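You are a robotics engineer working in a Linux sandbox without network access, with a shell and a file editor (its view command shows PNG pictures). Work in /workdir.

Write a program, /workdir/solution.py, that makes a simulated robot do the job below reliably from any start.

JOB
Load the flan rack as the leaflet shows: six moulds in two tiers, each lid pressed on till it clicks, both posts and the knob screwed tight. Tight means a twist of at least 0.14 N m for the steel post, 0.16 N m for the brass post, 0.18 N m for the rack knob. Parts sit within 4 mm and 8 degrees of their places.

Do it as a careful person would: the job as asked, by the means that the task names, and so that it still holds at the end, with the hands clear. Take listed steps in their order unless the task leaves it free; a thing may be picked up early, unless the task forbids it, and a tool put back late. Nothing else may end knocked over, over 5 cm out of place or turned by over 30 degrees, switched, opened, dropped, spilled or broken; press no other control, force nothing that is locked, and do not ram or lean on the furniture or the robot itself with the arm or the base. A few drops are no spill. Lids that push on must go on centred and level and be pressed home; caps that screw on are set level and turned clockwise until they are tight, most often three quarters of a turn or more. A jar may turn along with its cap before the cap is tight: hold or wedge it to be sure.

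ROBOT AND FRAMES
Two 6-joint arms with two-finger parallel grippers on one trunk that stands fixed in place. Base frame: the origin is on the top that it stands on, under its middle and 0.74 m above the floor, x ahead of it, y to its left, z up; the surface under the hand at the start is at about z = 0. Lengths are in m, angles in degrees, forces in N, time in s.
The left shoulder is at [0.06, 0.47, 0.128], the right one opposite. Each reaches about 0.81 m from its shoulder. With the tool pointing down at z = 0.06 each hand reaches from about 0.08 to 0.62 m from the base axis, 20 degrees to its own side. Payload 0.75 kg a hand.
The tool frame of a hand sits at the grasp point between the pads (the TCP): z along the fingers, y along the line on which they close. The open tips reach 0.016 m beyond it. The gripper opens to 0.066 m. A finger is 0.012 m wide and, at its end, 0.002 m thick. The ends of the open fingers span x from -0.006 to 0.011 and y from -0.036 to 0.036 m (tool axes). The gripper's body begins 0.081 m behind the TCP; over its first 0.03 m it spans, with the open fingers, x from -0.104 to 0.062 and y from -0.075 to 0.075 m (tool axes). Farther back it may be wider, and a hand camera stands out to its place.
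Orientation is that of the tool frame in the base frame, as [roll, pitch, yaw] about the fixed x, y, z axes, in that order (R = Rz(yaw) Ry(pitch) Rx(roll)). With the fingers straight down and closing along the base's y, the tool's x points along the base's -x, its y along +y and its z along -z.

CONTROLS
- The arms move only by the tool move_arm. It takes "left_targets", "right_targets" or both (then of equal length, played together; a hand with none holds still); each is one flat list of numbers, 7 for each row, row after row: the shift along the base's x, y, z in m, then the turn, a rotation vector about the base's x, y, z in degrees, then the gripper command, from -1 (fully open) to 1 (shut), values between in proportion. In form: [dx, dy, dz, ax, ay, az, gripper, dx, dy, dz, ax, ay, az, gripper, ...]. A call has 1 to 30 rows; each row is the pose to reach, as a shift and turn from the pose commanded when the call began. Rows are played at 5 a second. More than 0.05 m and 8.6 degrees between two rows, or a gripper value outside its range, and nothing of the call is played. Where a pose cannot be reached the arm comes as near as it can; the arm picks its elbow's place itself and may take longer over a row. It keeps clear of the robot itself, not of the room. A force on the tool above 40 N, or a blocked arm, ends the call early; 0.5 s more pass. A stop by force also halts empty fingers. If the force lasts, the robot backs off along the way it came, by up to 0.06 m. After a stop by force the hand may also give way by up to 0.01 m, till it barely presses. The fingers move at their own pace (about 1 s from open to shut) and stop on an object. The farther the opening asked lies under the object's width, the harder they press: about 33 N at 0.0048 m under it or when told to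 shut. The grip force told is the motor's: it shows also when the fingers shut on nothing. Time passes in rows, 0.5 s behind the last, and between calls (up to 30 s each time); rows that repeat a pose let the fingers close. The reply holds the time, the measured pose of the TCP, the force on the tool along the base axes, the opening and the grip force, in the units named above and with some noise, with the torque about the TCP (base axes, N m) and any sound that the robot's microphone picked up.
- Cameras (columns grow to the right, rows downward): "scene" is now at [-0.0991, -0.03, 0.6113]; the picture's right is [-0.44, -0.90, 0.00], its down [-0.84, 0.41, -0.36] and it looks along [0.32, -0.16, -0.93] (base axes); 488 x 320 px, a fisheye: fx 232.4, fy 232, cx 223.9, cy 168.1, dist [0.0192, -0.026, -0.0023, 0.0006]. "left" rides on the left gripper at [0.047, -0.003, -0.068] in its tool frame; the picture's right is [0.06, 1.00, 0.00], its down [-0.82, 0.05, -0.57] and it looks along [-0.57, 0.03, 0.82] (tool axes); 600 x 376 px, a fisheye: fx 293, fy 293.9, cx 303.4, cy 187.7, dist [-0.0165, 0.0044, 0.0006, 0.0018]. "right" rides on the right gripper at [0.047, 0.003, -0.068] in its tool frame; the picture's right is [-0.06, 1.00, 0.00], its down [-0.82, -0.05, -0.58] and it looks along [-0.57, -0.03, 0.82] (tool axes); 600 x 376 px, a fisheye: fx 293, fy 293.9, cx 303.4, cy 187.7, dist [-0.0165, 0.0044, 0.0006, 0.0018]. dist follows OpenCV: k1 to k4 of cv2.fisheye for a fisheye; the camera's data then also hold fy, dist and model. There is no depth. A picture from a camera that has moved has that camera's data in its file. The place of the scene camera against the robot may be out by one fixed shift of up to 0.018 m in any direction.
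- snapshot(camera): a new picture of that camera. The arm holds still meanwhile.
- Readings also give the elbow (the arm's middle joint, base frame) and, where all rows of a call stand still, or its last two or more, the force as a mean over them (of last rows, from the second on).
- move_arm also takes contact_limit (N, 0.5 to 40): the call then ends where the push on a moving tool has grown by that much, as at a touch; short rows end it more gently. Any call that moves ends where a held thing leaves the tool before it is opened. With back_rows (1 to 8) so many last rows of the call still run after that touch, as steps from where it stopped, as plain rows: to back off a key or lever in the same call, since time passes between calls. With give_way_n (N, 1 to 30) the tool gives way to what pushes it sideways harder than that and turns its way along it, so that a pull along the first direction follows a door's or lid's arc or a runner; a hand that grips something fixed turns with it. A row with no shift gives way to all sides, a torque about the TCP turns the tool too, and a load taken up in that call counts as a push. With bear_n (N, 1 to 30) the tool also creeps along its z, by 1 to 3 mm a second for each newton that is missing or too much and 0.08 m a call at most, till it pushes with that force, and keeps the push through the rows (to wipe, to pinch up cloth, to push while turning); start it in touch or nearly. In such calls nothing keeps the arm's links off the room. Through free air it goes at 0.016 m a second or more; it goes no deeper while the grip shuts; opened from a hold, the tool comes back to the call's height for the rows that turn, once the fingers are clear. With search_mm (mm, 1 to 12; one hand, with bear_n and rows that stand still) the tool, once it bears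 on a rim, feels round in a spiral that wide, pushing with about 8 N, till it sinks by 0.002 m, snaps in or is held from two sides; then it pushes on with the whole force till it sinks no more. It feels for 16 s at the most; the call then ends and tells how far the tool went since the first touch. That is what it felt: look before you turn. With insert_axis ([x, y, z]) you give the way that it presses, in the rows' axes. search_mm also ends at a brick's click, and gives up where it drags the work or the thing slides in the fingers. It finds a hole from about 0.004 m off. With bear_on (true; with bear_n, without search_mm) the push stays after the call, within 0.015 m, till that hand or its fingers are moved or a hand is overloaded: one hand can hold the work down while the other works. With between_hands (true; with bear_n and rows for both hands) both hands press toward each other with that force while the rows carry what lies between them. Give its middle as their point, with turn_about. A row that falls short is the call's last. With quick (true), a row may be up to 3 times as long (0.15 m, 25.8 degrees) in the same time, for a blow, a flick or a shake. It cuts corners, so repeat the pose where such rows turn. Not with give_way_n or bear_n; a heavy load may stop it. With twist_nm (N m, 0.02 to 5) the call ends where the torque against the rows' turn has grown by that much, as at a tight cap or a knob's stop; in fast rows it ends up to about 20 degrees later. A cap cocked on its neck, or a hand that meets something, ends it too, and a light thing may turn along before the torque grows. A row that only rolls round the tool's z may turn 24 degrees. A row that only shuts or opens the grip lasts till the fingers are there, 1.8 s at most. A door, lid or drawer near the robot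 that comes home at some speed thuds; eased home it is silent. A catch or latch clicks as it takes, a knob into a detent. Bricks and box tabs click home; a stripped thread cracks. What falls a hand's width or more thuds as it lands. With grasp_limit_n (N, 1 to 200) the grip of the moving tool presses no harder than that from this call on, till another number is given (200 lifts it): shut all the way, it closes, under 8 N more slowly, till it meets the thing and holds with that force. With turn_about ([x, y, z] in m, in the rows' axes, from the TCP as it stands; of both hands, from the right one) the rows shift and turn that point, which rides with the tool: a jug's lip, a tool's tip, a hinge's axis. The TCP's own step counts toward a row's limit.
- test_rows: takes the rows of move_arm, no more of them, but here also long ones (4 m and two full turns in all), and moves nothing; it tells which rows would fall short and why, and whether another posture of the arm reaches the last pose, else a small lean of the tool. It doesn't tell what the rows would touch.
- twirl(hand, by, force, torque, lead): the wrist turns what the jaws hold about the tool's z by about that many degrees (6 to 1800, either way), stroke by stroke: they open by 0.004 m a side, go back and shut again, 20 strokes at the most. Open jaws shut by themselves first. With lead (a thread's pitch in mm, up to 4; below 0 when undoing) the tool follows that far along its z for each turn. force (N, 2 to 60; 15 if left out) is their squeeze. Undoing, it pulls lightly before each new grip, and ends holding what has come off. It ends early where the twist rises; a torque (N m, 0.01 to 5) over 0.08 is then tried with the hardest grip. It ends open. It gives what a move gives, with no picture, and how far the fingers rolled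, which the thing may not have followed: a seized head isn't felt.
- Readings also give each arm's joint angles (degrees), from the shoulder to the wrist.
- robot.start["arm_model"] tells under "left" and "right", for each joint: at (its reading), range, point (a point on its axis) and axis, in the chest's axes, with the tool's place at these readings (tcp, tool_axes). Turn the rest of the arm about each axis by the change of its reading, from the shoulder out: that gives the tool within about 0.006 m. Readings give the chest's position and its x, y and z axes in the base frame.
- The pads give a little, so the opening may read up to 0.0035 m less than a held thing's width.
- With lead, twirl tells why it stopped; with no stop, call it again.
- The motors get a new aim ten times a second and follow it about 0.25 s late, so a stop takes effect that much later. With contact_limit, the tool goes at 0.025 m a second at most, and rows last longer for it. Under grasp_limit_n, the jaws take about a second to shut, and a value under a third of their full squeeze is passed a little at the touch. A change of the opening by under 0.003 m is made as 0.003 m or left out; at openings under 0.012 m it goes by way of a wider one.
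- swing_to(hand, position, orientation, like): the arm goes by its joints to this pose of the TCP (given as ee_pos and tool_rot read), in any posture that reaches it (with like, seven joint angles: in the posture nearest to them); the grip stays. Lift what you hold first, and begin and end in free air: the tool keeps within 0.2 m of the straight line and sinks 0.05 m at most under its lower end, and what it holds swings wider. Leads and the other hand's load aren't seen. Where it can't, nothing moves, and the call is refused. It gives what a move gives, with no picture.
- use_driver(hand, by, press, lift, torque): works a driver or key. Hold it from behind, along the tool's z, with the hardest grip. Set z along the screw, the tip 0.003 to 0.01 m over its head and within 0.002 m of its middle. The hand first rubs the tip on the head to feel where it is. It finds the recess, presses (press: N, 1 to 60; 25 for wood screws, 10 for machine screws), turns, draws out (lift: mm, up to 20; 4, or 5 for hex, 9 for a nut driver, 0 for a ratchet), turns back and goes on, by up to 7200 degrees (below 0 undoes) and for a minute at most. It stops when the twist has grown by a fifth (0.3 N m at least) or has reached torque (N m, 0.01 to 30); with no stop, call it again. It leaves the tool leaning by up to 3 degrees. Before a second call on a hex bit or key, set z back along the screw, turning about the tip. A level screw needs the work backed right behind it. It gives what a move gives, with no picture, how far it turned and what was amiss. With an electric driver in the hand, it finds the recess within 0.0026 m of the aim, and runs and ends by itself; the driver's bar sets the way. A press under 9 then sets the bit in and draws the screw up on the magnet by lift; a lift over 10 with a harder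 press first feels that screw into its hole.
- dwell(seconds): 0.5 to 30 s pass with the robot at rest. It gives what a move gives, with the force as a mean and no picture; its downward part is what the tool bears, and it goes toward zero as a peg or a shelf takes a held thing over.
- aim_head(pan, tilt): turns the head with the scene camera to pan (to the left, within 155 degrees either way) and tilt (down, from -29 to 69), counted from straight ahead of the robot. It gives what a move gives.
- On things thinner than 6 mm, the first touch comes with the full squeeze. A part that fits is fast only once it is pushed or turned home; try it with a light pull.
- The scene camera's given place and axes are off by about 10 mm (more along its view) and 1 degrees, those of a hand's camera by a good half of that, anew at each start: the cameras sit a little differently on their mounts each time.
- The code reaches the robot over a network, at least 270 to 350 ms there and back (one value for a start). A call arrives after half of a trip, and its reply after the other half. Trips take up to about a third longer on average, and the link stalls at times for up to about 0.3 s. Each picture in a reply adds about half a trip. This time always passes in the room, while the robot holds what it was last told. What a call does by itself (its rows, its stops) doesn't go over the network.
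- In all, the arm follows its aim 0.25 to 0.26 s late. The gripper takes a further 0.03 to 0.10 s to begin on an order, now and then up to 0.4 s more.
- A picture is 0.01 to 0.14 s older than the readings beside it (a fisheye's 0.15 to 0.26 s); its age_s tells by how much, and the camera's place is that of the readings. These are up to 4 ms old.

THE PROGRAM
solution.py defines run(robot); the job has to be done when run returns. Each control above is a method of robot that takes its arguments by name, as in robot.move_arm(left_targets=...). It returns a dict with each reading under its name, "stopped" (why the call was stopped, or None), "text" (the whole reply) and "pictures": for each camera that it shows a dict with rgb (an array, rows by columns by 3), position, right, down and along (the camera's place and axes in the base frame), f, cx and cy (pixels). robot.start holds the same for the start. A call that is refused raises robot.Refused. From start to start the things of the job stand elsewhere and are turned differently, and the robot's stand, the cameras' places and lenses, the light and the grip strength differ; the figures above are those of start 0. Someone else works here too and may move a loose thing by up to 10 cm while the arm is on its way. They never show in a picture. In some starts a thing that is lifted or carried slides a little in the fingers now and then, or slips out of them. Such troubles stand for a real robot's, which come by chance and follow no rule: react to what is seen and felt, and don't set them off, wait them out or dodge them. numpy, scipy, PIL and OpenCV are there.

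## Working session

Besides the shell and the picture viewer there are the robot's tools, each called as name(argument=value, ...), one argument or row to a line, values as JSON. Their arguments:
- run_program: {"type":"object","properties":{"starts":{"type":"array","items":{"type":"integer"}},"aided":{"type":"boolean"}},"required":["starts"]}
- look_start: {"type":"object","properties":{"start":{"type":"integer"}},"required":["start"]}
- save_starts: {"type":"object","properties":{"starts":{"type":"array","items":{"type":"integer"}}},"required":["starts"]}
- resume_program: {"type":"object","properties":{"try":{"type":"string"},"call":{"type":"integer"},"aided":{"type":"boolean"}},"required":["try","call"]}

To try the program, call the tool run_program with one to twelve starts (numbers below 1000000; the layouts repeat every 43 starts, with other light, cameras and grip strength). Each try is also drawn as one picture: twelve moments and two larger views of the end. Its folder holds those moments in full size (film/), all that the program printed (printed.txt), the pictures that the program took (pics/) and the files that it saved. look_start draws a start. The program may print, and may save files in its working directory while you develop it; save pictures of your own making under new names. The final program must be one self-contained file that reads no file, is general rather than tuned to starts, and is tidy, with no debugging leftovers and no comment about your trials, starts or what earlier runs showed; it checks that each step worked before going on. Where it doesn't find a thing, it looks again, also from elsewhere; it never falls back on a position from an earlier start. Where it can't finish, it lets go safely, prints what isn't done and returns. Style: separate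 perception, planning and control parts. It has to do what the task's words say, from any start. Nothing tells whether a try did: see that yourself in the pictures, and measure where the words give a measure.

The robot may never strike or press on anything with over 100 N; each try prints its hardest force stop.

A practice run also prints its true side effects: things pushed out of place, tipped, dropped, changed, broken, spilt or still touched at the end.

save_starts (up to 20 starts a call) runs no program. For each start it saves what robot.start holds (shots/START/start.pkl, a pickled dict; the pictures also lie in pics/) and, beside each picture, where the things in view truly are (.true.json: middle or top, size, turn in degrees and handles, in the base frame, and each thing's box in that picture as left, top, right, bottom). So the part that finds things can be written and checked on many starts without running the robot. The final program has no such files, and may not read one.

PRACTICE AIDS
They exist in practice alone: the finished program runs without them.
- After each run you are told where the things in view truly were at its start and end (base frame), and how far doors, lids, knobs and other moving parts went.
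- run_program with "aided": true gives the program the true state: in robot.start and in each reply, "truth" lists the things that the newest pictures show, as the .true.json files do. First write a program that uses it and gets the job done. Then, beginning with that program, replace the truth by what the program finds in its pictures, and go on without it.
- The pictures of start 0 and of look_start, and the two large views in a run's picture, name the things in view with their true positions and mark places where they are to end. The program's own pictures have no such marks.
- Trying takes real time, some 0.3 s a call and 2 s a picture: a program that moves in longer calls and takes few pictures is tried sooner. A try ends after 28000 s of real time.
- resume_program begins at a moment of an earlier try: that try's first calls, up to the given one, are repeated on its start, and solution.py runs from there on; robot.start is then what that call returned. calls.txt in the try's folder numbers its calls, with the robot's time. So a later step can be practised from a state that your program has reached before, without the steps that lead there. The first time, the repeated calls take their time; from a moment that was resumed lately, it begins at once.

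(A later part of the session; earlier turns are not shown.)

run_program(
  starts=[0,2,3,4,5,7,9,11,12,14,16,18],
  aided=true,
)

```text
start 0: the program ran to its end; ended at 109 s after 59 calls; force stops 0; side effects: none; picture: runs/009_start0/film.png
truly, at the start (base frame, m): flan rack base middle [0.331, -0.063, 0.013], turned -170.0 degrees; flan mould middle [0.226, 0.27, 0.027], turned 71.0 degrees; flan mould middle [0.156, 0.152, 0.021], turned -176.0 degrees; flan mould middle [0.233, 0.16, 0.027], turned -90.0 degrees; flan mould middle [0.298, 0.1, 0.027], turned -90.0 degrees; flan mould middle [0.384, 0.1, 0.027], turned -90.0 degrees; flan mould middle [0.462, 0.131, 0.027], turned 26.0 degrees; rack shelf middle [0.406, 0.282, 0.013], turned -90.0 degrees; rack cover middle [0.406, -0.422, 0.013], turned -90.0 degrees; mould lid middle [0.233, -0.48, 0.017], turned -90.0 degrees; mould lid middle [0.233, -0.39, 0.017], turned -90.0 degrees; mould lid middle [0.084, -0.242, 0.011], turned -167.0 degrees; mould lid middle [0.268, -0.231, 0.017], turned 145.0 degrees; mould lid middle [0.384, -0.24, 0.017], turned -90.0 degrees; mould lid middle [0.468, -0.24, 0.017], turned -90.0 degrees; steel post middle [0.312, 0.168, 0.052], turned -90.0 degrees
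truly, at the end (base frame, m): flan rack base middle [0.331, -0.063, 0.013], turned -170.0 degrees; flan mould middle [0.226, 0.27, 0.027], turned 71.0 degrees; flan mould middle [0.156, 0.152, 0.021], turned -176.0 degrees; flan mould middle [0.233, 0.16, 0.027], turned -90.0 degrees; flan mould middle [0.298, 0.1, 0.027], turned -90.0 degrees; flan mould middle [0.384, 0.1, 0.027], turned -90.0 degrees; flan mould middle [0.462, 0.131, 0.027], turned 26.0 degrees; rack shelf middle [0.406, 0.282, 0.013], turned -90.0 degrees; rack cover middle [0.406, -0.422, 0.013], turned -90.0 degrees; mould lid middle [0.233, -0.48, 0.017], turned -90.0 degrees; mould lid middle [0.233, -0.39, 0.017], turned -90.0 degrees; mould lid middle [0.084, -0.242, 0.011], turned -167.0 degrees; mould lid middle [0.268, -0.231, 0.017], turned 145.0 degrees; mould lid middle [0.384, -0.24, 0.017], turned -90.0 degrees; mould lid middle [0.468, -0.24, 0.017], turned -90.0 degrees; steel post middle [0.312, 0.168, 0.052], turned -90.0 degrees
#23 cal 0 0.1
#25 cal 1 0.1
#27 cal 2 0.1
#29 cal 3 0.09
#31 cal 4 0.11
#31 offsets [  0.  -18.9  34.4  -1.7 -14.8  -5.8] rms 86.76
#49 cal 0 0.87
#51 cal 1 0.84
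#53 cal 2 0.92
#55 cal 3 0.86
#57 cal 4 0.9
#57 offsets [ 0.   0.1 -0.2 -2.  -1.1  2.2] rms 0.5

start 2: the program ran to its end; ended at 107 s after 59 calls; force stops 0; side effects: none; picture: runs/009_start2/film.png
truly, at the start (base frame, m): flan rack base middle [0.293, -0.055, 0.013], turned 89.0 degrees; flan mould middle [0.097, 0.264, 0.021], turned 36.0 degrees; flan mould middle [0.24, 0.281, 0.027], turned -19.0 degrees; flan mould middle [0.233, 0.16, 0.027], turned -90.0 degrees; flan mould middle [0.298, 0.083, 0.027], turned 109.0 degrees; flan mould middle [0.384, 0.1, 0.027], turned -90.0 degrees; flan mould middle [0.468, 0.1, 0.027], turned -90.0 degrees; rack shelf middle [0.406, 0.282, 0.013], turned -90.0 degrees; rack cover middle [0.406, -0.422, 0.013], turned -90.0 degrees; mould lid middle [0.264, -0.469, 0.017], turned 174.0 degrees; mould lid middle [0.233, -0.39, 0.017], turned -90.0 degrees; mould lid middle [0.156, -0.209, 0.011], turned 178.0 degrees; mould lid middle [0.298, -0.24, 0.017], turned -90.0 degrees; mould lid middle [0.384, -0.24, 0.017], turned -90.0 degrees; mould lid middle [0.468, -0.24, 0.017], turned -90.0 degrees; steel post middle [0.312, 0.168, 0.052], turned -90.0 degrees
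truly, at the end (base frame, m): flan rack base middle [0.293, -0.055, 0.013], turned 89.0 degrees; flan mould middle [0.097, 0.264, 0.021], turned 36.0 degrees; flan mould middle [0.24, 0.281, 0.027], turned -19.0 degrees; flan mould middle [0.233, 0.16, 0.027], turned -90.0 degrees; flan mould middle [0.298, 0.083, 0.027], turned 109.0 degrees; flan mould middle [0.384, 0.1, 0.027], turned -90.0 degrees; flan mould middle [0.468, 0.1, 0.027], turned -90.0 degrees; rack shelf middle [0.406, 0.282, 0.013], turned -90.0 degrees; rack cover middle [0.406, -0.422, 0.013], turned -90.0 degrees; mould lid middle [0.264, -0.469, 0.017], turned 174.0 degrees; mould lid middle [0.233, -0.39, 0.017], turned -90.0 degrees; mould lid middle [0.156, -0.209, 0.011], turned 178.0 degrees; mould lid middle [0.298, -0.24, 0.017], turned -90.0 degrees; mould lid middle [0.384, -0.24, 0.017], turned -90.0 degrees; mould lid middle [0.468, -0.24, 0.017], turned -90.0 degrees; steel post middle [0.312, 0.168, 0.052], turned -90.0 degrees
#23 cal 0 0.81
#25 cal 1 0.77
#27 cal 2 0.81
#29 cal 3 0.25
#31 cal 4 0.8
#31 offsets [ -0.1  13.  -15.7   4.3   0.2 -22.7] rms 27.55
#49 cal 0 0.85
#51 cal 1 0.88
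#53 cal 2 0.91
#55 cal 3 0.86
#57 cal 4 0.89
#57 offsets [ 0.   0.4  0.1 -1.4 -0.8 -1.5] rms 0.44

start 3: the program ran to its end; ended at 107 s after 59 calls; force stops 0; side effects: none; picture: runs/009_start3/film.png
truly, at the start (base frame, m): flan rack base middle [0.379, -0.065, 0.013], turned 3.0 degrees; flan mould middle [0.233, 0.34, 0.027], turned -90.0 degrees; flan mould middle [0.233, 0.25, 0.027], turned -90.0 degrees; flan mould middle [0.22, 0.157, 0.027], turned 129.0 degrees; flan mould middle [0.298, 0.1, 0.027], turned -90.0 degrees; flan mould middle [0.385, 0.089, 0.027], turned -136.0 degrees; flan mould middle [0.468, 0.1, 0.027], turned -90.0 degrees; rack shelf middle [0.406, 0.282, 0.013], turned -90.0 degrees; rack cover middle [0.406, -0.422, 0.013], turned -90.0 degrees; mould lid middle [0.233, -0.48, 0.017], turned -90.0 degrees; mould lid middle [0.233, -0.39, 0.017], turned -90.0 degrees; mould lid middle [0.053, -0.198, 0.011], turned 118.0 degrees; mould lid middle [0.298, -0.24, 0.017], turned -90.0 degrees; mould lid middle [0.384, -0.24, 0.017], turned -90.0 degrees; mould lid middle [0.468, -0.24, 0.017], turned -90.0 degrees; steel post middle [0.312, 0.168, 0.052], turned -90.0 degrees
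truly, at the end (base frame, m): flan rack base middle [0.379, -0.065, 0.013], turned 3.0 degrees; flan mould middle [0.233, 0.34, 0.027], turned -90.0 degrees; flan mould middle [0.233, 0.25, 0.027], turned -90.0 degrees; flan mould middle [0.22, 0.157, 0.027], turned 129.0 degrees; flan mould middle [0.298, 0.1, 0.027], turned -90.0 degrees; flan mould middle [0.385, 0.089, 0.027], turned -136.0 degrees; flan mould middle [0.468, 0.1, 0.027], turned -90.0 degrees; rack shelf middle [0.406, 0.282, 0.013], turned -90.0 degrees; rack cover middle [0.406, -0.422, 0.013], turned -90.0 degrees; mould lid middle [0.233, -0.48, 0.017], turned -90.0 degrees; mould lid middle [0.233, -0.39, 0.017], turned -90.0 degrees; mould lid middle [0.053, -0.198, 0.011], turned 118.0 degrees; mould lid middle [0.298, -0.24, 0.017], turned -90.0 degrees; mould lid middle [0.384, -0.24, 0.017], turned -90.0 degrees; mould lid middle [0.468, -0.24, 0.017], turned -90.0 degrees; steel post middle [0.312, 0.168, 0.052], turned -90.0 degrees
#23 cal 0 0.22
#25 cal 1 0.2
#27 cal 2 0.79
#29 cal 3 0.27
#31 cal 4 0.83
#31 offsets [ -0.   18.3 -24.4   0.8   6.4 -18.3] rms 63.94
#49 cal 0 0.83
#51 cal 1 0.82
#53 cal 2 0.79
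#55 cal 3 0.83
#57 cal 4 0.87
#57 offsets [-0.   0.4 -0.5  1.1 -0.1 -0.4] rms 0.76

start 4: the program ran to its end; ended at 110 s after 59 calls; force stops 0; side effects: none; picture: runs/009_start4/film.png
truly, at the start (base frame, m): flan rack base middle [0.322, -0.122, 0.013], turned -99.0 degrees; flan mould middle [0.103, 0.187, 0.021], turned 84.0 degrees; flan mould middle [0.233, 0.223, 0.027], turned 69.0 degrees; flan mould middle [0.221, 0.105, 0.027], turned -118.0 degrees; flan mould middle [0.298, 0.05, 0.027], turned -90.0 degrees; flan mould middle [0.457, 0.043, 0.027], turned -120.0 degrees; flan mould middle [0.545, 0.17, 0.021], turned 175.0 degrees; rack shelf middle [0.406, 0.232, 0.013], turned -90.0 degrees; rack cover middle [0.406, -0.472, 0.013], turned -90.0 degrees; mould lid middle [0.233, -0.53, 0.017], turned -90.0 degrees; mould lid middle [0.233, -0.44, 0.017], turned -90.0 degrees; mould lid middle [0.127, -0.298, 0.011], turned 1.0 degrees; mould lid middle [0.298, -0.29, 0.017], turned -90.0 degrees; mould lid middle [0.384, -0.29, 0.017], turned -90.0 degrees; mould lid middle [0.468, -0.29, 0.017], turned -90.0 degrees; steel post middle [0.312, 0.118, 0.052], turned -90.0 degrees
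truly, at the end (base frame, m): flan rack base middle [0.322, -0.122, 0.013], turned -99.0 degrees; flan mould middle [0.103, 0.187, 0.021], turned 84.0 degrees; flan mould middle [0.233, 0.223, 0.027], turned 69.0 degrees; flan mould middle [0.221, 0.105, 0.027], turned -118.0 degrees; flan mould middle [0.298, 0.05, 0.027], turned -90.0 degrees; flan mould middle [0.457, 0.043, 0.027], turned -120.0 degrees; flan mould middle [0.545, 0.17, 0.021], turned 175.0 degrees; rack shelf middle [0.406, 0.232, 0.013], turned -90.0 degrees; rack cover middle [0.406, -0.472, 0.013], turned -90.0 degrees; mould lid middle [0.233, -0.53, 0.017], turned -90.0 degrees; mould lid middle [0.233, -0.44, 0.017], turned -90.0 degrees; mould lid middle [0.127, -0.298, 0.011], turned 1.0 degrees; mould lid middle [0.298, -0.29, 0.017], turned -90.0 degrees; mould lid middle [0.384, -0.29, 0.017], turned -90.0 degrees; mould lid middle [0.468, -0.29, 0.017], turned -90.0 degrees; steel post middle [0.312, 0.118, 0.052], turned -90.0 degrees
#23 cal 0 0.28
#25 cal 1 0.78
#27 cal 2 0.77
#29 cal 3 0.84
#31 cal 4 0.8
#31 offsets [ -0.    0.8  -1.8   1.1   1.2 -10.3] rms 31.12
#49 cal 0 0.84
#51 cal 1 0.83
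#53 cal 2 0.81
#55 cal 3 0.82
#57 cal 4 0.89
#57 offsets [-0.   0.2 -0.   1.3 -2.6 -2.2] rms 0.8

start 5: the program ran to its end; ended at 108 s after 59 calls; force stops 0; side effects: none; picture: runs/009_start5/film.png
truly, at the start (base frame, m): flan rack base middle [0.273, -0.067, 0.013], turned -92.0 degrees; flan mould middle [0.233, 0.34, 0.027], turned -90.0 degrees; flan mould middle [0.233, 0.25, 0.027], turned -90.0 degrees; flan mould middle [0.165, 0.136, 0.021], turned -113.0 degrees; flan mould middle [0.298, 0.1, 0.027], turned -90.0 degrees; flan mould middle [0.385, 0.13, 0.027], turned -22.0 degrees; flan mould middle [0.468, 0.1, 0.027], turned -90.0 degrees; rack shelf middle [0.378, 0.287, 0.013], turned -88.0 degrees; rack cover middle [0.406, -0.422, 0.013], turned -90.0 degrees; mould lid middle [0.233, -0.48, 0.017], turned -90.0 degrees; mould lid middle [0.233, -0.39, 0.017], turned -90.0 degrees; mould lid middle [0.123, -0.343, 0.011], turned -64.0 degrees; mould lid middle [0.298, -0.24, 0.017], turned -90.0 degrees; mould lid middle [0.384, -0.24, 0.017], turned -90.0 degrees; mould lid middle [0.468, -0.24, 0.017], turned -90.0 degrees; steel post middle [0.312, 0.168, 0.052], turned -90.0 degrees
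truly, at the end (base frame, m): flan rack base middle [0.273, -0.067, 0.013], turned -92.0 degrees; flan mould middle [0.233, 0.34, 0.027], turned -90.0 degrees; flan mould middle [0.233, 0.25, 0.027], turned -90.0 degrees; flan mould middle [0.165, 0.136, 0.021], turned -113.0 degrees; flan mould middle [0.298, 0.1, 0.027], turned -90.0 degrees; flan mould middle [0.385, 0.13, 0.027], turned -22.0 degrees; flan mould middle [0.468, 0.1, 0.027], turned -90.0 degrees; rack shelf middle [0.378, 0.287, 0.013], turned -88.0 degrees; rack cover middle [0.406, -0.422, 0.013], turned -90.0 degrees; mould lid middle [0.233, -0.48, 0.017], turned -90.0 degrees; mould lid middle [0.233, -0.39, 0.017], turned -90.0 degrees; mould lid middle [0.123, -0.343, 0.011], turned -64.0 degrees; mould lid middle [0.298, -0.24, 0.017], turned -90.0 degrees; mould lid middle [0.384, -0.24, 0.017], turned -90.0 degrees; mould lid middle [0.468, -0.24, 0.017], turned -90.0 degrees; steel post middle [0.312, 0.168, 0.052], turned -90.0 degrees
#23 cal 0 0.76
#25 cal 1 0.27
#27 cal 2 0.72
#29 cal 3 0.79
#31 cal 4 0.78
#31 offsets [ 0.  -5.7  5.1 -0.1 -1.4 -5.3] rms 13.74
#49 cal 0 0.83
#51 cal 1 0.87
#53 cal 2 0.74
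#55 cal 3 0.86
#57 cal 4 0.81
#57 offsets [-0.   0.   0.1  1.6 -0.  -0.8] rms 0.92

start 7: the program ran to its end; ended at 108 s after 59 calls; force stops 0; side effects: none; picture: runs/009_start7/film.png
truly, at the start (base frame, m): flan rack base middle [0.248, -0.065, 0.013], turned -178.0 degrees; flan mould middle [0.235, 0.357, 0.027], turned -7.0 degrees; flan mould middle [0.233, 0.25, 0.027], turned -90.0 degrees; flan mould middle [0.159, 0.136, 0.021], turned -107.0 degrees; flan mould middle [0.298, 0.1, 0.027], turned -90.0 degrees; flan mould middle [0.384, 0.1, 0.027], turned -90.0 degrees; flan mould middle [0.468, 0.1, 0.027], turned -90.0 degrees; rack shelf middle [0.406, 0.282, 0.013], turned -90.0 degrees; rack cover middle [0.406, -0.422, 0.013], turned -90.0 degrees; mould lid middle [0.233, -0.48, 0.017], turned -90.0 degrees; mould lid middle [0.233, -0.39, 0.017], turned -90.0 degrees; mould lid middle [0.233, -0.3, 0.017], turned -90.0 degrees; mould lid middle [0.298, -0.24, 0.017], turned -90.0 degrees; mould lid middle [0.384, -0.24, 0.017], turned -90.0 degrees; mould lid middle [0.468, -0.24, 0.017], turned -90.0 degrees; steel post middle [0.312, 0.168, 0.052], turned -90.0 degrees
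truly, at the end (base frame, m): flan rack base middle [0.248, -0.065, 0.013], turned -178.0 degrees; flan mould middle [0.235, 0.357, 0.027], turned -7.0 degrees; flan mould middle [0.233, 0.25, 0.027], turned -90.0 degrees; flan mould middle [0.159, 0.136, 0.021], turned -107.0 degrees; flan mould middle [0.298, 0.1, 0.027], turned -90.0 degrees; flan mould middle [0.384, 0.1, 0.027], turned -90.0 degrees; flan mould middle [0.468, 0.1, 0.027], turned -90.0 degrees; rack shelf middle [0.406, 0.282, 0.013], turned -90.0 degrees; rack cover middle [0.406, -0.422, 0.013], turned -90.0 degrees; mould lid middle [0.233, -0.48, 0.017], turned -90.0 degrees; mould lid middle [0.233, -0.39, 0.017], turned -90.0 degrees; mould lid middle [0.233, -0.3, 0.017], turned -90.0 degrees; mould lid middle [0.298, -0.24, 0.017], turned -90.0 degrees; mould lid middle [0.384, -0.24, 0.017], turned -90.0 degrees; mould lid middle [0.468, -0.24, 0.017], turned -90.0 degrees; steel post middle [0.312, 0.168, 0.052], turned -90.0 degrees
#23 cal 0 0.81
#25 cal 1 0.79
#27 cal 2 0.81
#29 cal 3 0.84
#31 cal 4 0.31
#31 offsets [-0.   1.2 -2.8  2.6 -0.2 24.1] rms 18.22
#49 cal 0 0.85
#51 cal 1 0.91
#53 cal 2 0.88
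#55 cal 3 0.88
#57 cal 4 0.87
#57 offsets [ 0.1  0.1  0.  -2.4  2.6 -3. ] rms 0.77

start 9: the program ran to its end; ended at 107 s after 59 calls; force stops 0; side effects: none; picture: runs/009_start9/film.png
truly, at the start (base frame, m): flan rack base middle [0.227, -0.129, 0.013], turned -97.0 degrees; flan mould middle [0.234, 0.195, 0.027], turned -178.0 degrees; flan mould middle [0.14, 0.2, 0.021], turned 123.0 degrees; flan mould middle [0.233, 0.11, 0.027], turned -90.0 degrees; flan mould middle [0.298, 0.05, 0.027], turned -90.0 degrees; flan mould middle [0.384, 0.05, 0.027], turned -90.0 degrees; flan mould middle [0.46, 0.085, 0.027], turned 1.0 degrees; rack shelf middle [0.406, 0.232, 0.013], turned -90.0 degrees; rack cover middle [0.406, -0.472, 0.013], turned -90.0 degrees; mould lid middle [0.233, -0.53, 0.017], turned -90.0 degrees; mould lid middle [0.233, -0.44, 0.017], turned -90.0 degrees; mould lid middle [0.054, -0.31, 0.011], turned -65.0 degrees; mould lid middle [0.298, -0.29, 0.017], turned -90.0 degrees; mould lid middle [0.384, -0.29, 0.017], turned -90.0 degrees; mould lid middle [0.468, -0.29, 0.017], turned -90.0 degrees; steel post middle [0.312, 0.118, 0.052], turned -90.0 degrees
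truly, at the end (base frame, m): flan rack base middle [0.227, -0.129, 0.013], turned -97.0 degrees; flan mould middle [0.234, 0.195, 0.027], turned -178.0 degrees; flan mould middle [0.14, 0.2, 0.021], turned 123.0 degrees; flan mould middle [0.233, 0.11, 0.027], turned -90.0 degrees; flan mould middle [0.298, 0.05, 0.027], turned -90.0 degrees; flan mould middle [0.384, 0.05, 0.027], turned -90.0 degrees; flan mould middle [0.46, 0.085, 0.027], turned 1.0 degrees; rack shelf middle [0.406, 0.232, 0.013], turned -90.0 degrees; rack cover middle [0.406, -0.472, 0.013], turned -90.0 degrees; mould lid middle [0.233, -0.53, 0.017], turned -90.0 degrees; mould lid middle [0.233, -0.44, 0.017], turned -90.0 degrees; mould lid middle [0.054, -0.31, 0.011], turned -65.0 degrees; mould lid middle [0.298, -0.29, 0.017], turned -90.0 degrees; mould lid middle [0.384, -0.29, 0.017], turned -90.0 degrees; mould lid middle [0.468, -0.29, 0.017], turned -90.0 degrees; steel post middle [0.312, 0.118, 0.052], turned -90.0 degrees
#23 cal 0 0.8
#25 cal 1 0.75
#27 cal 2 0.8
#29 cal 3 0.27
#31 cal 4 0.8
#31 offsets [ -0.1  14.2 -18.8   3.4   3.6 -14.3] rms 29.67
#49 cal 0 0.86
#51 cal 1 0.88
#53 cal 2 0.84
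#55 cal 3 0.83
#57 cal 4 0.88
#57 offsets [-0.   0.2  0.2 -0.2  0.8 -6.2] rms 1.06

start 11: the program ran to its end; ended at 105 s after 59 calls; force stops 0; side effects: none; picture: runs/009_start11/film.png
truly, at the start (base frame, m): flan rack base middle [0.295, -0.072, 0.013], turned 179.0 degrees; flan mould middle [0.113, 0.264, 0.021], turned 115.0 degrees; flan mould middle [0.242, 0.351, 0.027], turned -76.0 degrees; flan mould middle [0.233, 0.16, 0.027], turned -90.0 degrees; flan mould middle [0.298, 0.1, 0.027], turned -90.0 degrees; flan mould middle [0.383, 0.121, 0.027], turned 162.0 degrees; flan mould middle [0.468, 0.1, 0.027], turned -90.0 degrees; rack shelf middle [0.406, 0.282, 0.013], turned -90.0 degrees; rack cover middle [0.406, -0.422, 0.013], turned -90.0 degrees; mould lid middle [0.233, -0.48, 0.017], turned -90.0 degrees; mould lid middle [0.257, -0.391, 0.017], turned -120.0 degrees; mould lid middle [0.233, -0.3, 0.017], turned -90.0 degrees; mould lid middle [0.298, -0.24, 0.017], turned -90.0 degrees; mould lid middle [0.383, -0.231, 0.017], turned 133.0 degrees; mould lid middle [0.468, -0.24, 0.017], turned -90.0 degrees; steel post middle [0.312, 0.168, 0.052], turned -90.0 degrees
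truly, at the end (base frame, m): flan rack base middle [0.295, -0.072, 0.013], turned 179.0 degrees; flan mould middle [0.113, 0.264, 0.021], turned 115.0 degrees; flan mould middle [0.242, 0.351, 0.027], turned -76.0 degrees; flan mould middle [0.233, 0.16, 0.027], turned -90.0 degrees; flan mould middle [0.298, 0.1, 0.027], turned -90.0 degrees; flan mould middle [0.383, 0.121, 0.027], turned 162.0 degrees; flan mould middle [0.468, 0.1, 0.027], turned -90.0 degrees; rack shelf middle [0.406, 0.282, 0.013], turned -90.0 degrees; rack cover middle [0.406, -0.422, 0.013], turned -90.0 degrees; mould lid middle [0.233, -0.48, 0.017], turned -90.0 degrees; mould lid middle [0.257, -0.391, 0.017], turned -120.0 degrees; mould lid middle [0.233, -0.3, 0.017], turned -90.0 degrees; mould lid middle [0.298, -0.24, 0.017], turned -90.0 degrees; mould lid middle [0.383, -0.231, 0.017], turned 133.0 degrees; mould lid middle [0.468, -0.24, 0.017], turned -90.0 degrees; steel post middle [0.312, 0.168, 0.052], turned -90.0 degrees
#23 cal 0 0.81
#25 cal 1 0.79
#27 cal 2 0.87
#29 cal 3 0.89
#31 cal 4 0.84
#31 offsets [-0.  -0.1  0.2  0.1 -0.1 -0.1] rms 0.54
#49 cal 0 0.79
#51 cal 1 0.8
#53 cal 2 0.77
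#55 cal 3 0.83
#57 cal 4 0.8
#57 offsets [-0.1 -0.2 -0.3  5.6 -1.9 -3.6] rms 0.96

start 12: the program ran to its end; ended at 110 s after 59 calls; force stops 0; side effects: none; picture: runs/009_start12/film.png
truly, at the start (base frame, m): flan rack base middle [0.257, -0.118, 0.013], turned 82.0 degrees; flan mould middle [0.233, 0.29, 0.027], turned -90.0 degrees; flan mould middle [0.233, 0.2, 0.027], turned -90.0 degrees; flan mould middle [0.158, 0.131, 0.021], turned -3.0 degrees; flan mould middle [0.298, 0.05, 0.027], turned -90.0 degrees; flan mould middle [0.387, 0.061, 0.027], turned -103.0 degrees; flan mould middle [0.468, 0.05, 0.027], turned -90.0 degrees; rack shelf middle [0.406, 0.232, 0.013], turned -90.0 degrees; rack cover middle [0.406, -0.472, 0.013], turned -90.0 degrees; mould lid middle [0.233, -0.53, 0.017], turned -90.0 degrees; mould lid middle [0.233, -0.44, 0.017], turned -90.0 degrees; mould lid middle [0.132, -0.354, 0.011], turned 91.0 degrees; mould lid middle [0.298, -0.29, 0.017], turned -90.0 degrees; mould lid middle [0.384, -0.29, 0.017], turned -90.0 degrees; mould lid middle [0.468, -0.29, 0.017], turned -90.0 degrees; steel post middle [0.312, 0.118, 0.052], turned -90.0 degrees
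truly, at the end (base frame, m): flan rack base middle [0.257, -0.118, 0.013], turned 82.0 degrees; flan mould middle [0.233, 0.29, 0.027], turned -90.0 degrees; flan mould middle [0.233, 0.2, 0.027], turned -90.0 degrees; flan mould middle [0.158, 0.131, 0.021], turned -3.0 degrees; flan mould middle [0.298, 0.05, 0.027], turned -90.0 degrees; flan mould middle [0.387, 0.061, 0.027], turned -103.0 degrees; flan mould middle [0.468, 0.05, 0.027], turned -90.0 degrees; rack shelf middle [0.406, 0.232, 0.013], turned -90.0 degrees; rack cover middle [0.406, -0.472, 0.013], turned -90.0 degrees; mould lid middle [0.233, -0.53, 0.017], turned -90.0 degrees; mould lid middle [0.233, -0.44, 0.017], turned -90.0 degrees; mould lid middle [0.132, -0.354, 0.011], turned 91.0 degrees; mould lid middle [0.298, -0.29, 0.017], turned -90.0 degrees; mould lid middle [0.384, -0.29, 0.017], turned -90.0 degrees; mould lid middle [0.468, -0.29, 0.017], turned -90.0 degrees; steel post middle [0.312, 0.118, 0.052], turned -90.0 degrees
#23 cal 0 0.79
#25 cal 1 0.75
#27 cal 2 0.8
#29 cal 3 0.82
#31 cal 4 0.81
#31 offsets [-0.  -0.3  0.5  1.   1.4 -0.7] rms 0.6
#49 cal 0 0.84
#51 cal 1 0.83
#53 cal 2 0.88
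#55 cal 3 0.83
#57 cal 4 0.9
#57 offsets [ 0.1  0.5 -0.4 -4.  -0.1 -2.2] rms 0.69

start 14: the program ran to its end; ended at 110 s after 59 calls; force stops 0; side effects: none; picture: runs/009_start14/film.png
truly, at the start (base frame, m): flan rack base middle [0.374, -0.065, 0.013], turned 90.0 degrees; flan mould middle [0.233, 0.34, 0.027], turned -90.0 degrees; flan mould middle [0.233, 0.25, 0.027], turned -90.0 degrees; flan mould middle [0.215, 0.172, 0.027], turned 174.0 degrees; flan mould middle [0.298, 0.1, 0.027], turned -90.0 degrees; flan mould middle [0.384, 0.1, 0.027], turned -90.0 degrees; flan mould middle [0.468, 0.1, 0.027], turned -90.0 degrees; rack shelf middle [0.38, 0.284, 0.013], turned -90.0 degrees; rack cover middle [0.406, -0.422, 0.013], turned -90.0 degrees; mould lid middle [0.224, -0.486, 0.017], turned -179.0 degrees; mould lid middle [0.233, -0.39, 0.017], turned -90.0 degrees; mould lid middle [0.121, -0.27, 0.011], turned 43.0 degrees; mould lid middle [0.298, -0.24, 0.017], turned -90.0 degrees; mould lid middle [0.384, -0.24, 0.017], turned -90.0 degrees; mould lid middle [0.468, -0.24, 0.017], turned -90.0 degrees; steel post middle [0.312, 0.168, 0.052], turned -90.0 degrees
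truly, at the end (base frame, m): flan rack base middle [0.374, -0.065, 0.013], turned 90.0 degrees; flan mould middle [0.233, 0.34, 0.027], turned -90.0 degrees; flan mould middle [0.233, 0.25, 0.027], turned -90.0 degrees; flan mould middle [0.215, 0.172, 0.027], turned 174.0 degrees; flan mould middle [0.298, 0.1, 0.027], turned -90.0 degrees; flan mould middle [0.384, 0.1, 0.027], turned -90.0 degrees; flan mould middle [0.468, 0.1, 0.027], turned -90.0 degrees; rack shelf middle [0.38, 0.284, 0.013], turned -90.0 degrees; rack cover middle [0.406, -0.422, 0.013], turned -90.0 degrees; mould lid middle [0.224, -0.486, 0.017], turned -179.0 degrees; mould lid middle [0.233, -0.39, 0.017], turned -90.0 degrees; mould lid middle [0.121, -0.27, 0.011], turned 43.0 degrees; mould lid middle [0.298, -0.24, 0.017], turned -90.0 degrees; mould lid middle [0.384, -0.24, 0.017], turned -90.0 degrees; mould lid middle [0.468, -0.24, 0.017], turned -90.0 degrees; steel post middle [0.312, 0.168, 0.052], turned -90.0 degrees
#23 cal 0 0.75
#25 cal 1 0.43
#27 cal 2 0.76
#29 cal 3 0.77
#31 cal 4 0.79
#31 offsets [ 0.   1.3 -0.9 -0.5 -1.1  0.8] rms 8.13
#49 cal 0 0.85
#51 cal 1 0.86
#53 cal 2 0.83
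#55 cal 3 0.86
#57 cal 4 0.9
#57 offsets [-0.   0.2 -0.2  0.4  1.5  2.9] rms 0.66

start 16: the program ran to its end; ended at 106 s after 59 calls; force stops 0; side effects: none; picture: runs/009_start16/film.png
truly, at the start (base frame, m): flan rack base middle [0.324, -0.065, 0.013], turned -87.0 degrees; flan mould middle [0.157, 0.253, 0.021], turned -178.0 degrees; flan mould middle [0.245, 0.228, 0.027], turned 179.0 degrees; flan mould middle [0.233, 0.16, 0.027], turned -90.0 degrees; flan mould middle [0.307, 0.089, 0.027], turned 88.0 degrees; flan mould middle [0.384, 0.1, 0.027], turned -90.0 degrees; flan mould middle [0.468, 0.1, 0.027], turned -90.0 degrees; rack shelf middle [0.406, 0.282, 0.013], turned -90.0 degrees; rack cover middle [0.39, -0.429, 0.013], turned 177.0 degrees; mould lid middle [0.233, -0.48, 0.017], turned -90.0 degrees; mould lid middle [0.233, -0.39, 0.017], turned -90.0 degrees; mould lid middle [0.085, -0.203, 0.011], turned 37.0 degrees; mould lid middle [0.298, -0.24, 0.017], turned -90.0 degrees; mould lid middle [0.384, -0.24, 0.017], turned -90.0 degrees; mould lid middle [0.468, -0.24, 0.017], turned -90.0 degrees; steel post middle [0.312, 0.168, 0.052], turned -90.0 degrees
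truly, at the end (base frame, m): flan rack base middle [0.324, -0.065, 0.013], turned -87.0 degrees; flan mould middle [0.157, 0.253, 0.021], turned -178.0 degrees; flan mould middle [0.245, 0.228, 0.027], turned 179.0 degrees; flan mould middle [0.233, 0.16, 0.027], turned -90.0 degrees; flan mould middle [0.307, 0.089, 0.027], turned 88.0 degrees; flan mould middle [0.384, 0.1, 0.027], turned -90.0 degrees; flan mould middle [0.468, 0.1, 0.027], turned -90.0 degrees; rack shelf middle [0.406, 0.282, 0.013], turned -90.0 degrees; rack cover middle [0.39, -0.429, 0.013], turned 177.0 degrees; mould lid middle [0.233, -0.48, 0.017], turned -90.0 degrees; mould lid middle [0.233, -0.39, 0.017], turned -90.0 degrees; mould lid middle [0.085, -0.203, 0.011], turned 37.0 degrees; mould lid middle [0.298, -0.24, 0.017], turned -90.0 degrees; mould lid middle [0.384, -0.24, 0.017], turned -90.0 degrees; mould lid middle [0.468, -0.24, 0.017], turned -90.0 degrees; steel post middle [0.312, 0.168, 0.052], turned -90.0 degrees
#23 cal 0 0.79
#25 cal 1 0.26
#27 cal 2 0.81
#29 cal 3 0.85
#31 cal 4 0.83
#31 offsets [-0.1 -0.6  6.1 -0.4 -2.6  8.2] rms 83.94
#49 cal 0 0.79
#51 cal 1 0.82
#53 cal 2 0.78
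#55 cal 3 0.71
#57 cal 4 0.81
#57 offsets [ 0.1  0.5 -0.3 -3.   1.1 -2.2] rms 0.99

start 18: the program ran to its end; ended at 105 s after 59 calls; force stops 0; side effects: none; picture: runs/009_start18/film.png
truly, at the start (base frame, m): flan rack base middle [0.269, -0.071, 0.013], turned -88.0 degrees; flan mould middle [0.233, 0.34, 0.027], turned -90.0 degrees; flan mould middle [0.12, 0.256, 0.021], turned 109.0 degrees; flan mould middle [0.251, 0.213, 0.027], turned -1.0 degrees; flan mould middle [0.254, 0.09, 0.027], turned 5.0 degrees; flan mould middle [0.38, 0.133, 0.027], turned -20.0 degrees; flan mould middle [0.468, 0.1, 0.027], turned -90.0 degrees; rack shelf middle [0.406, 0.282, 0.013], turned -90.0 degrees; rack cover middle [0.406, -0.422, 0.013], turned -90.0 degrees; mould lid middle [0.233, -0.48, 0.017], turned -90.0 degrees; mould lid middle [0.259, -0.393, 0.017], turned -30.0 degrees; mould lid middle [0.071, -0.237, 0.011], turned -30.0 degrees; mould lid middle [0.298, -0.24, 0.017], turned -90.0 degrees; mould lid middle [0.384, -0.24, 0.017], turned -90.0 degrees; mould lid middle [0.468, -0.24, 0.017], turned -90.0 degrees; steel post middle [0.312, 0.168, 0.052], turned -90.0 degrees
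truly, at the end (base frame, m): flan rack base middle [0.269, -0.071, 0.013], turned -88.0 degrees; flan mould middle [0.233, 0.34, 0.027], turned -90.0 degrees; flan mould middle [0.12, 0.256, 0.021], turned 109.0 degrees; flan mould middle [0.251, 0.213, 0.027], turned -1.0 degrees; flan mould middle [0.254, 0.09, 0.027], turned 5.0 degrees; flan mould middle [0.38, 0.133, 0.027], turned -20.0 degrees; flan mould middle [0.468, 0.1, 0.027], turned -90.0 degrees; rack shelf middle [0.406, 0.282, 0.013], turned -90.0 degrees; rack cover middle [0.406, -0.422, 0.013], turned -90.0 degrees; mould lid middle [0.233, -0.48, 0.017], turned -90.0 degrees; mould lid middle [0.259, -0.393, 0.017], turned -30.0 degrees; mould lid middle [0.071, -0.237, 0.011], turned -30.0 degrees; mould lid middle [0.298, -0.24, 0.017], turned -90.0 degrees; mould lid middle [0.384, -0.24, 0.017], turned -90.0 degrees; mould lid middle [0.468, -0.24, 0.017], turned -90.0 degrees; steel post middle [0.312, 0.168, 0.052], turned -90.0 degrees
#23 cal 0 0.81
#25 cal 1 0.18
#27 cal 2 0.78
#29 cal 3 0.82
#31 cal 4 0.19
#31 offsets [ 0.  -3.4  5.5  1.3  2.1 20.9] rms 56.38
#49 cal 0 0.81
#51 cal 1 0.86
#53 cal 2 0.83
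#55 cal 3 0.82
#57 cal 4 0.86
#57 offsets [ 0.1  0.5 -0.1 -4.7  1.  -2.1] rms 1.04
```

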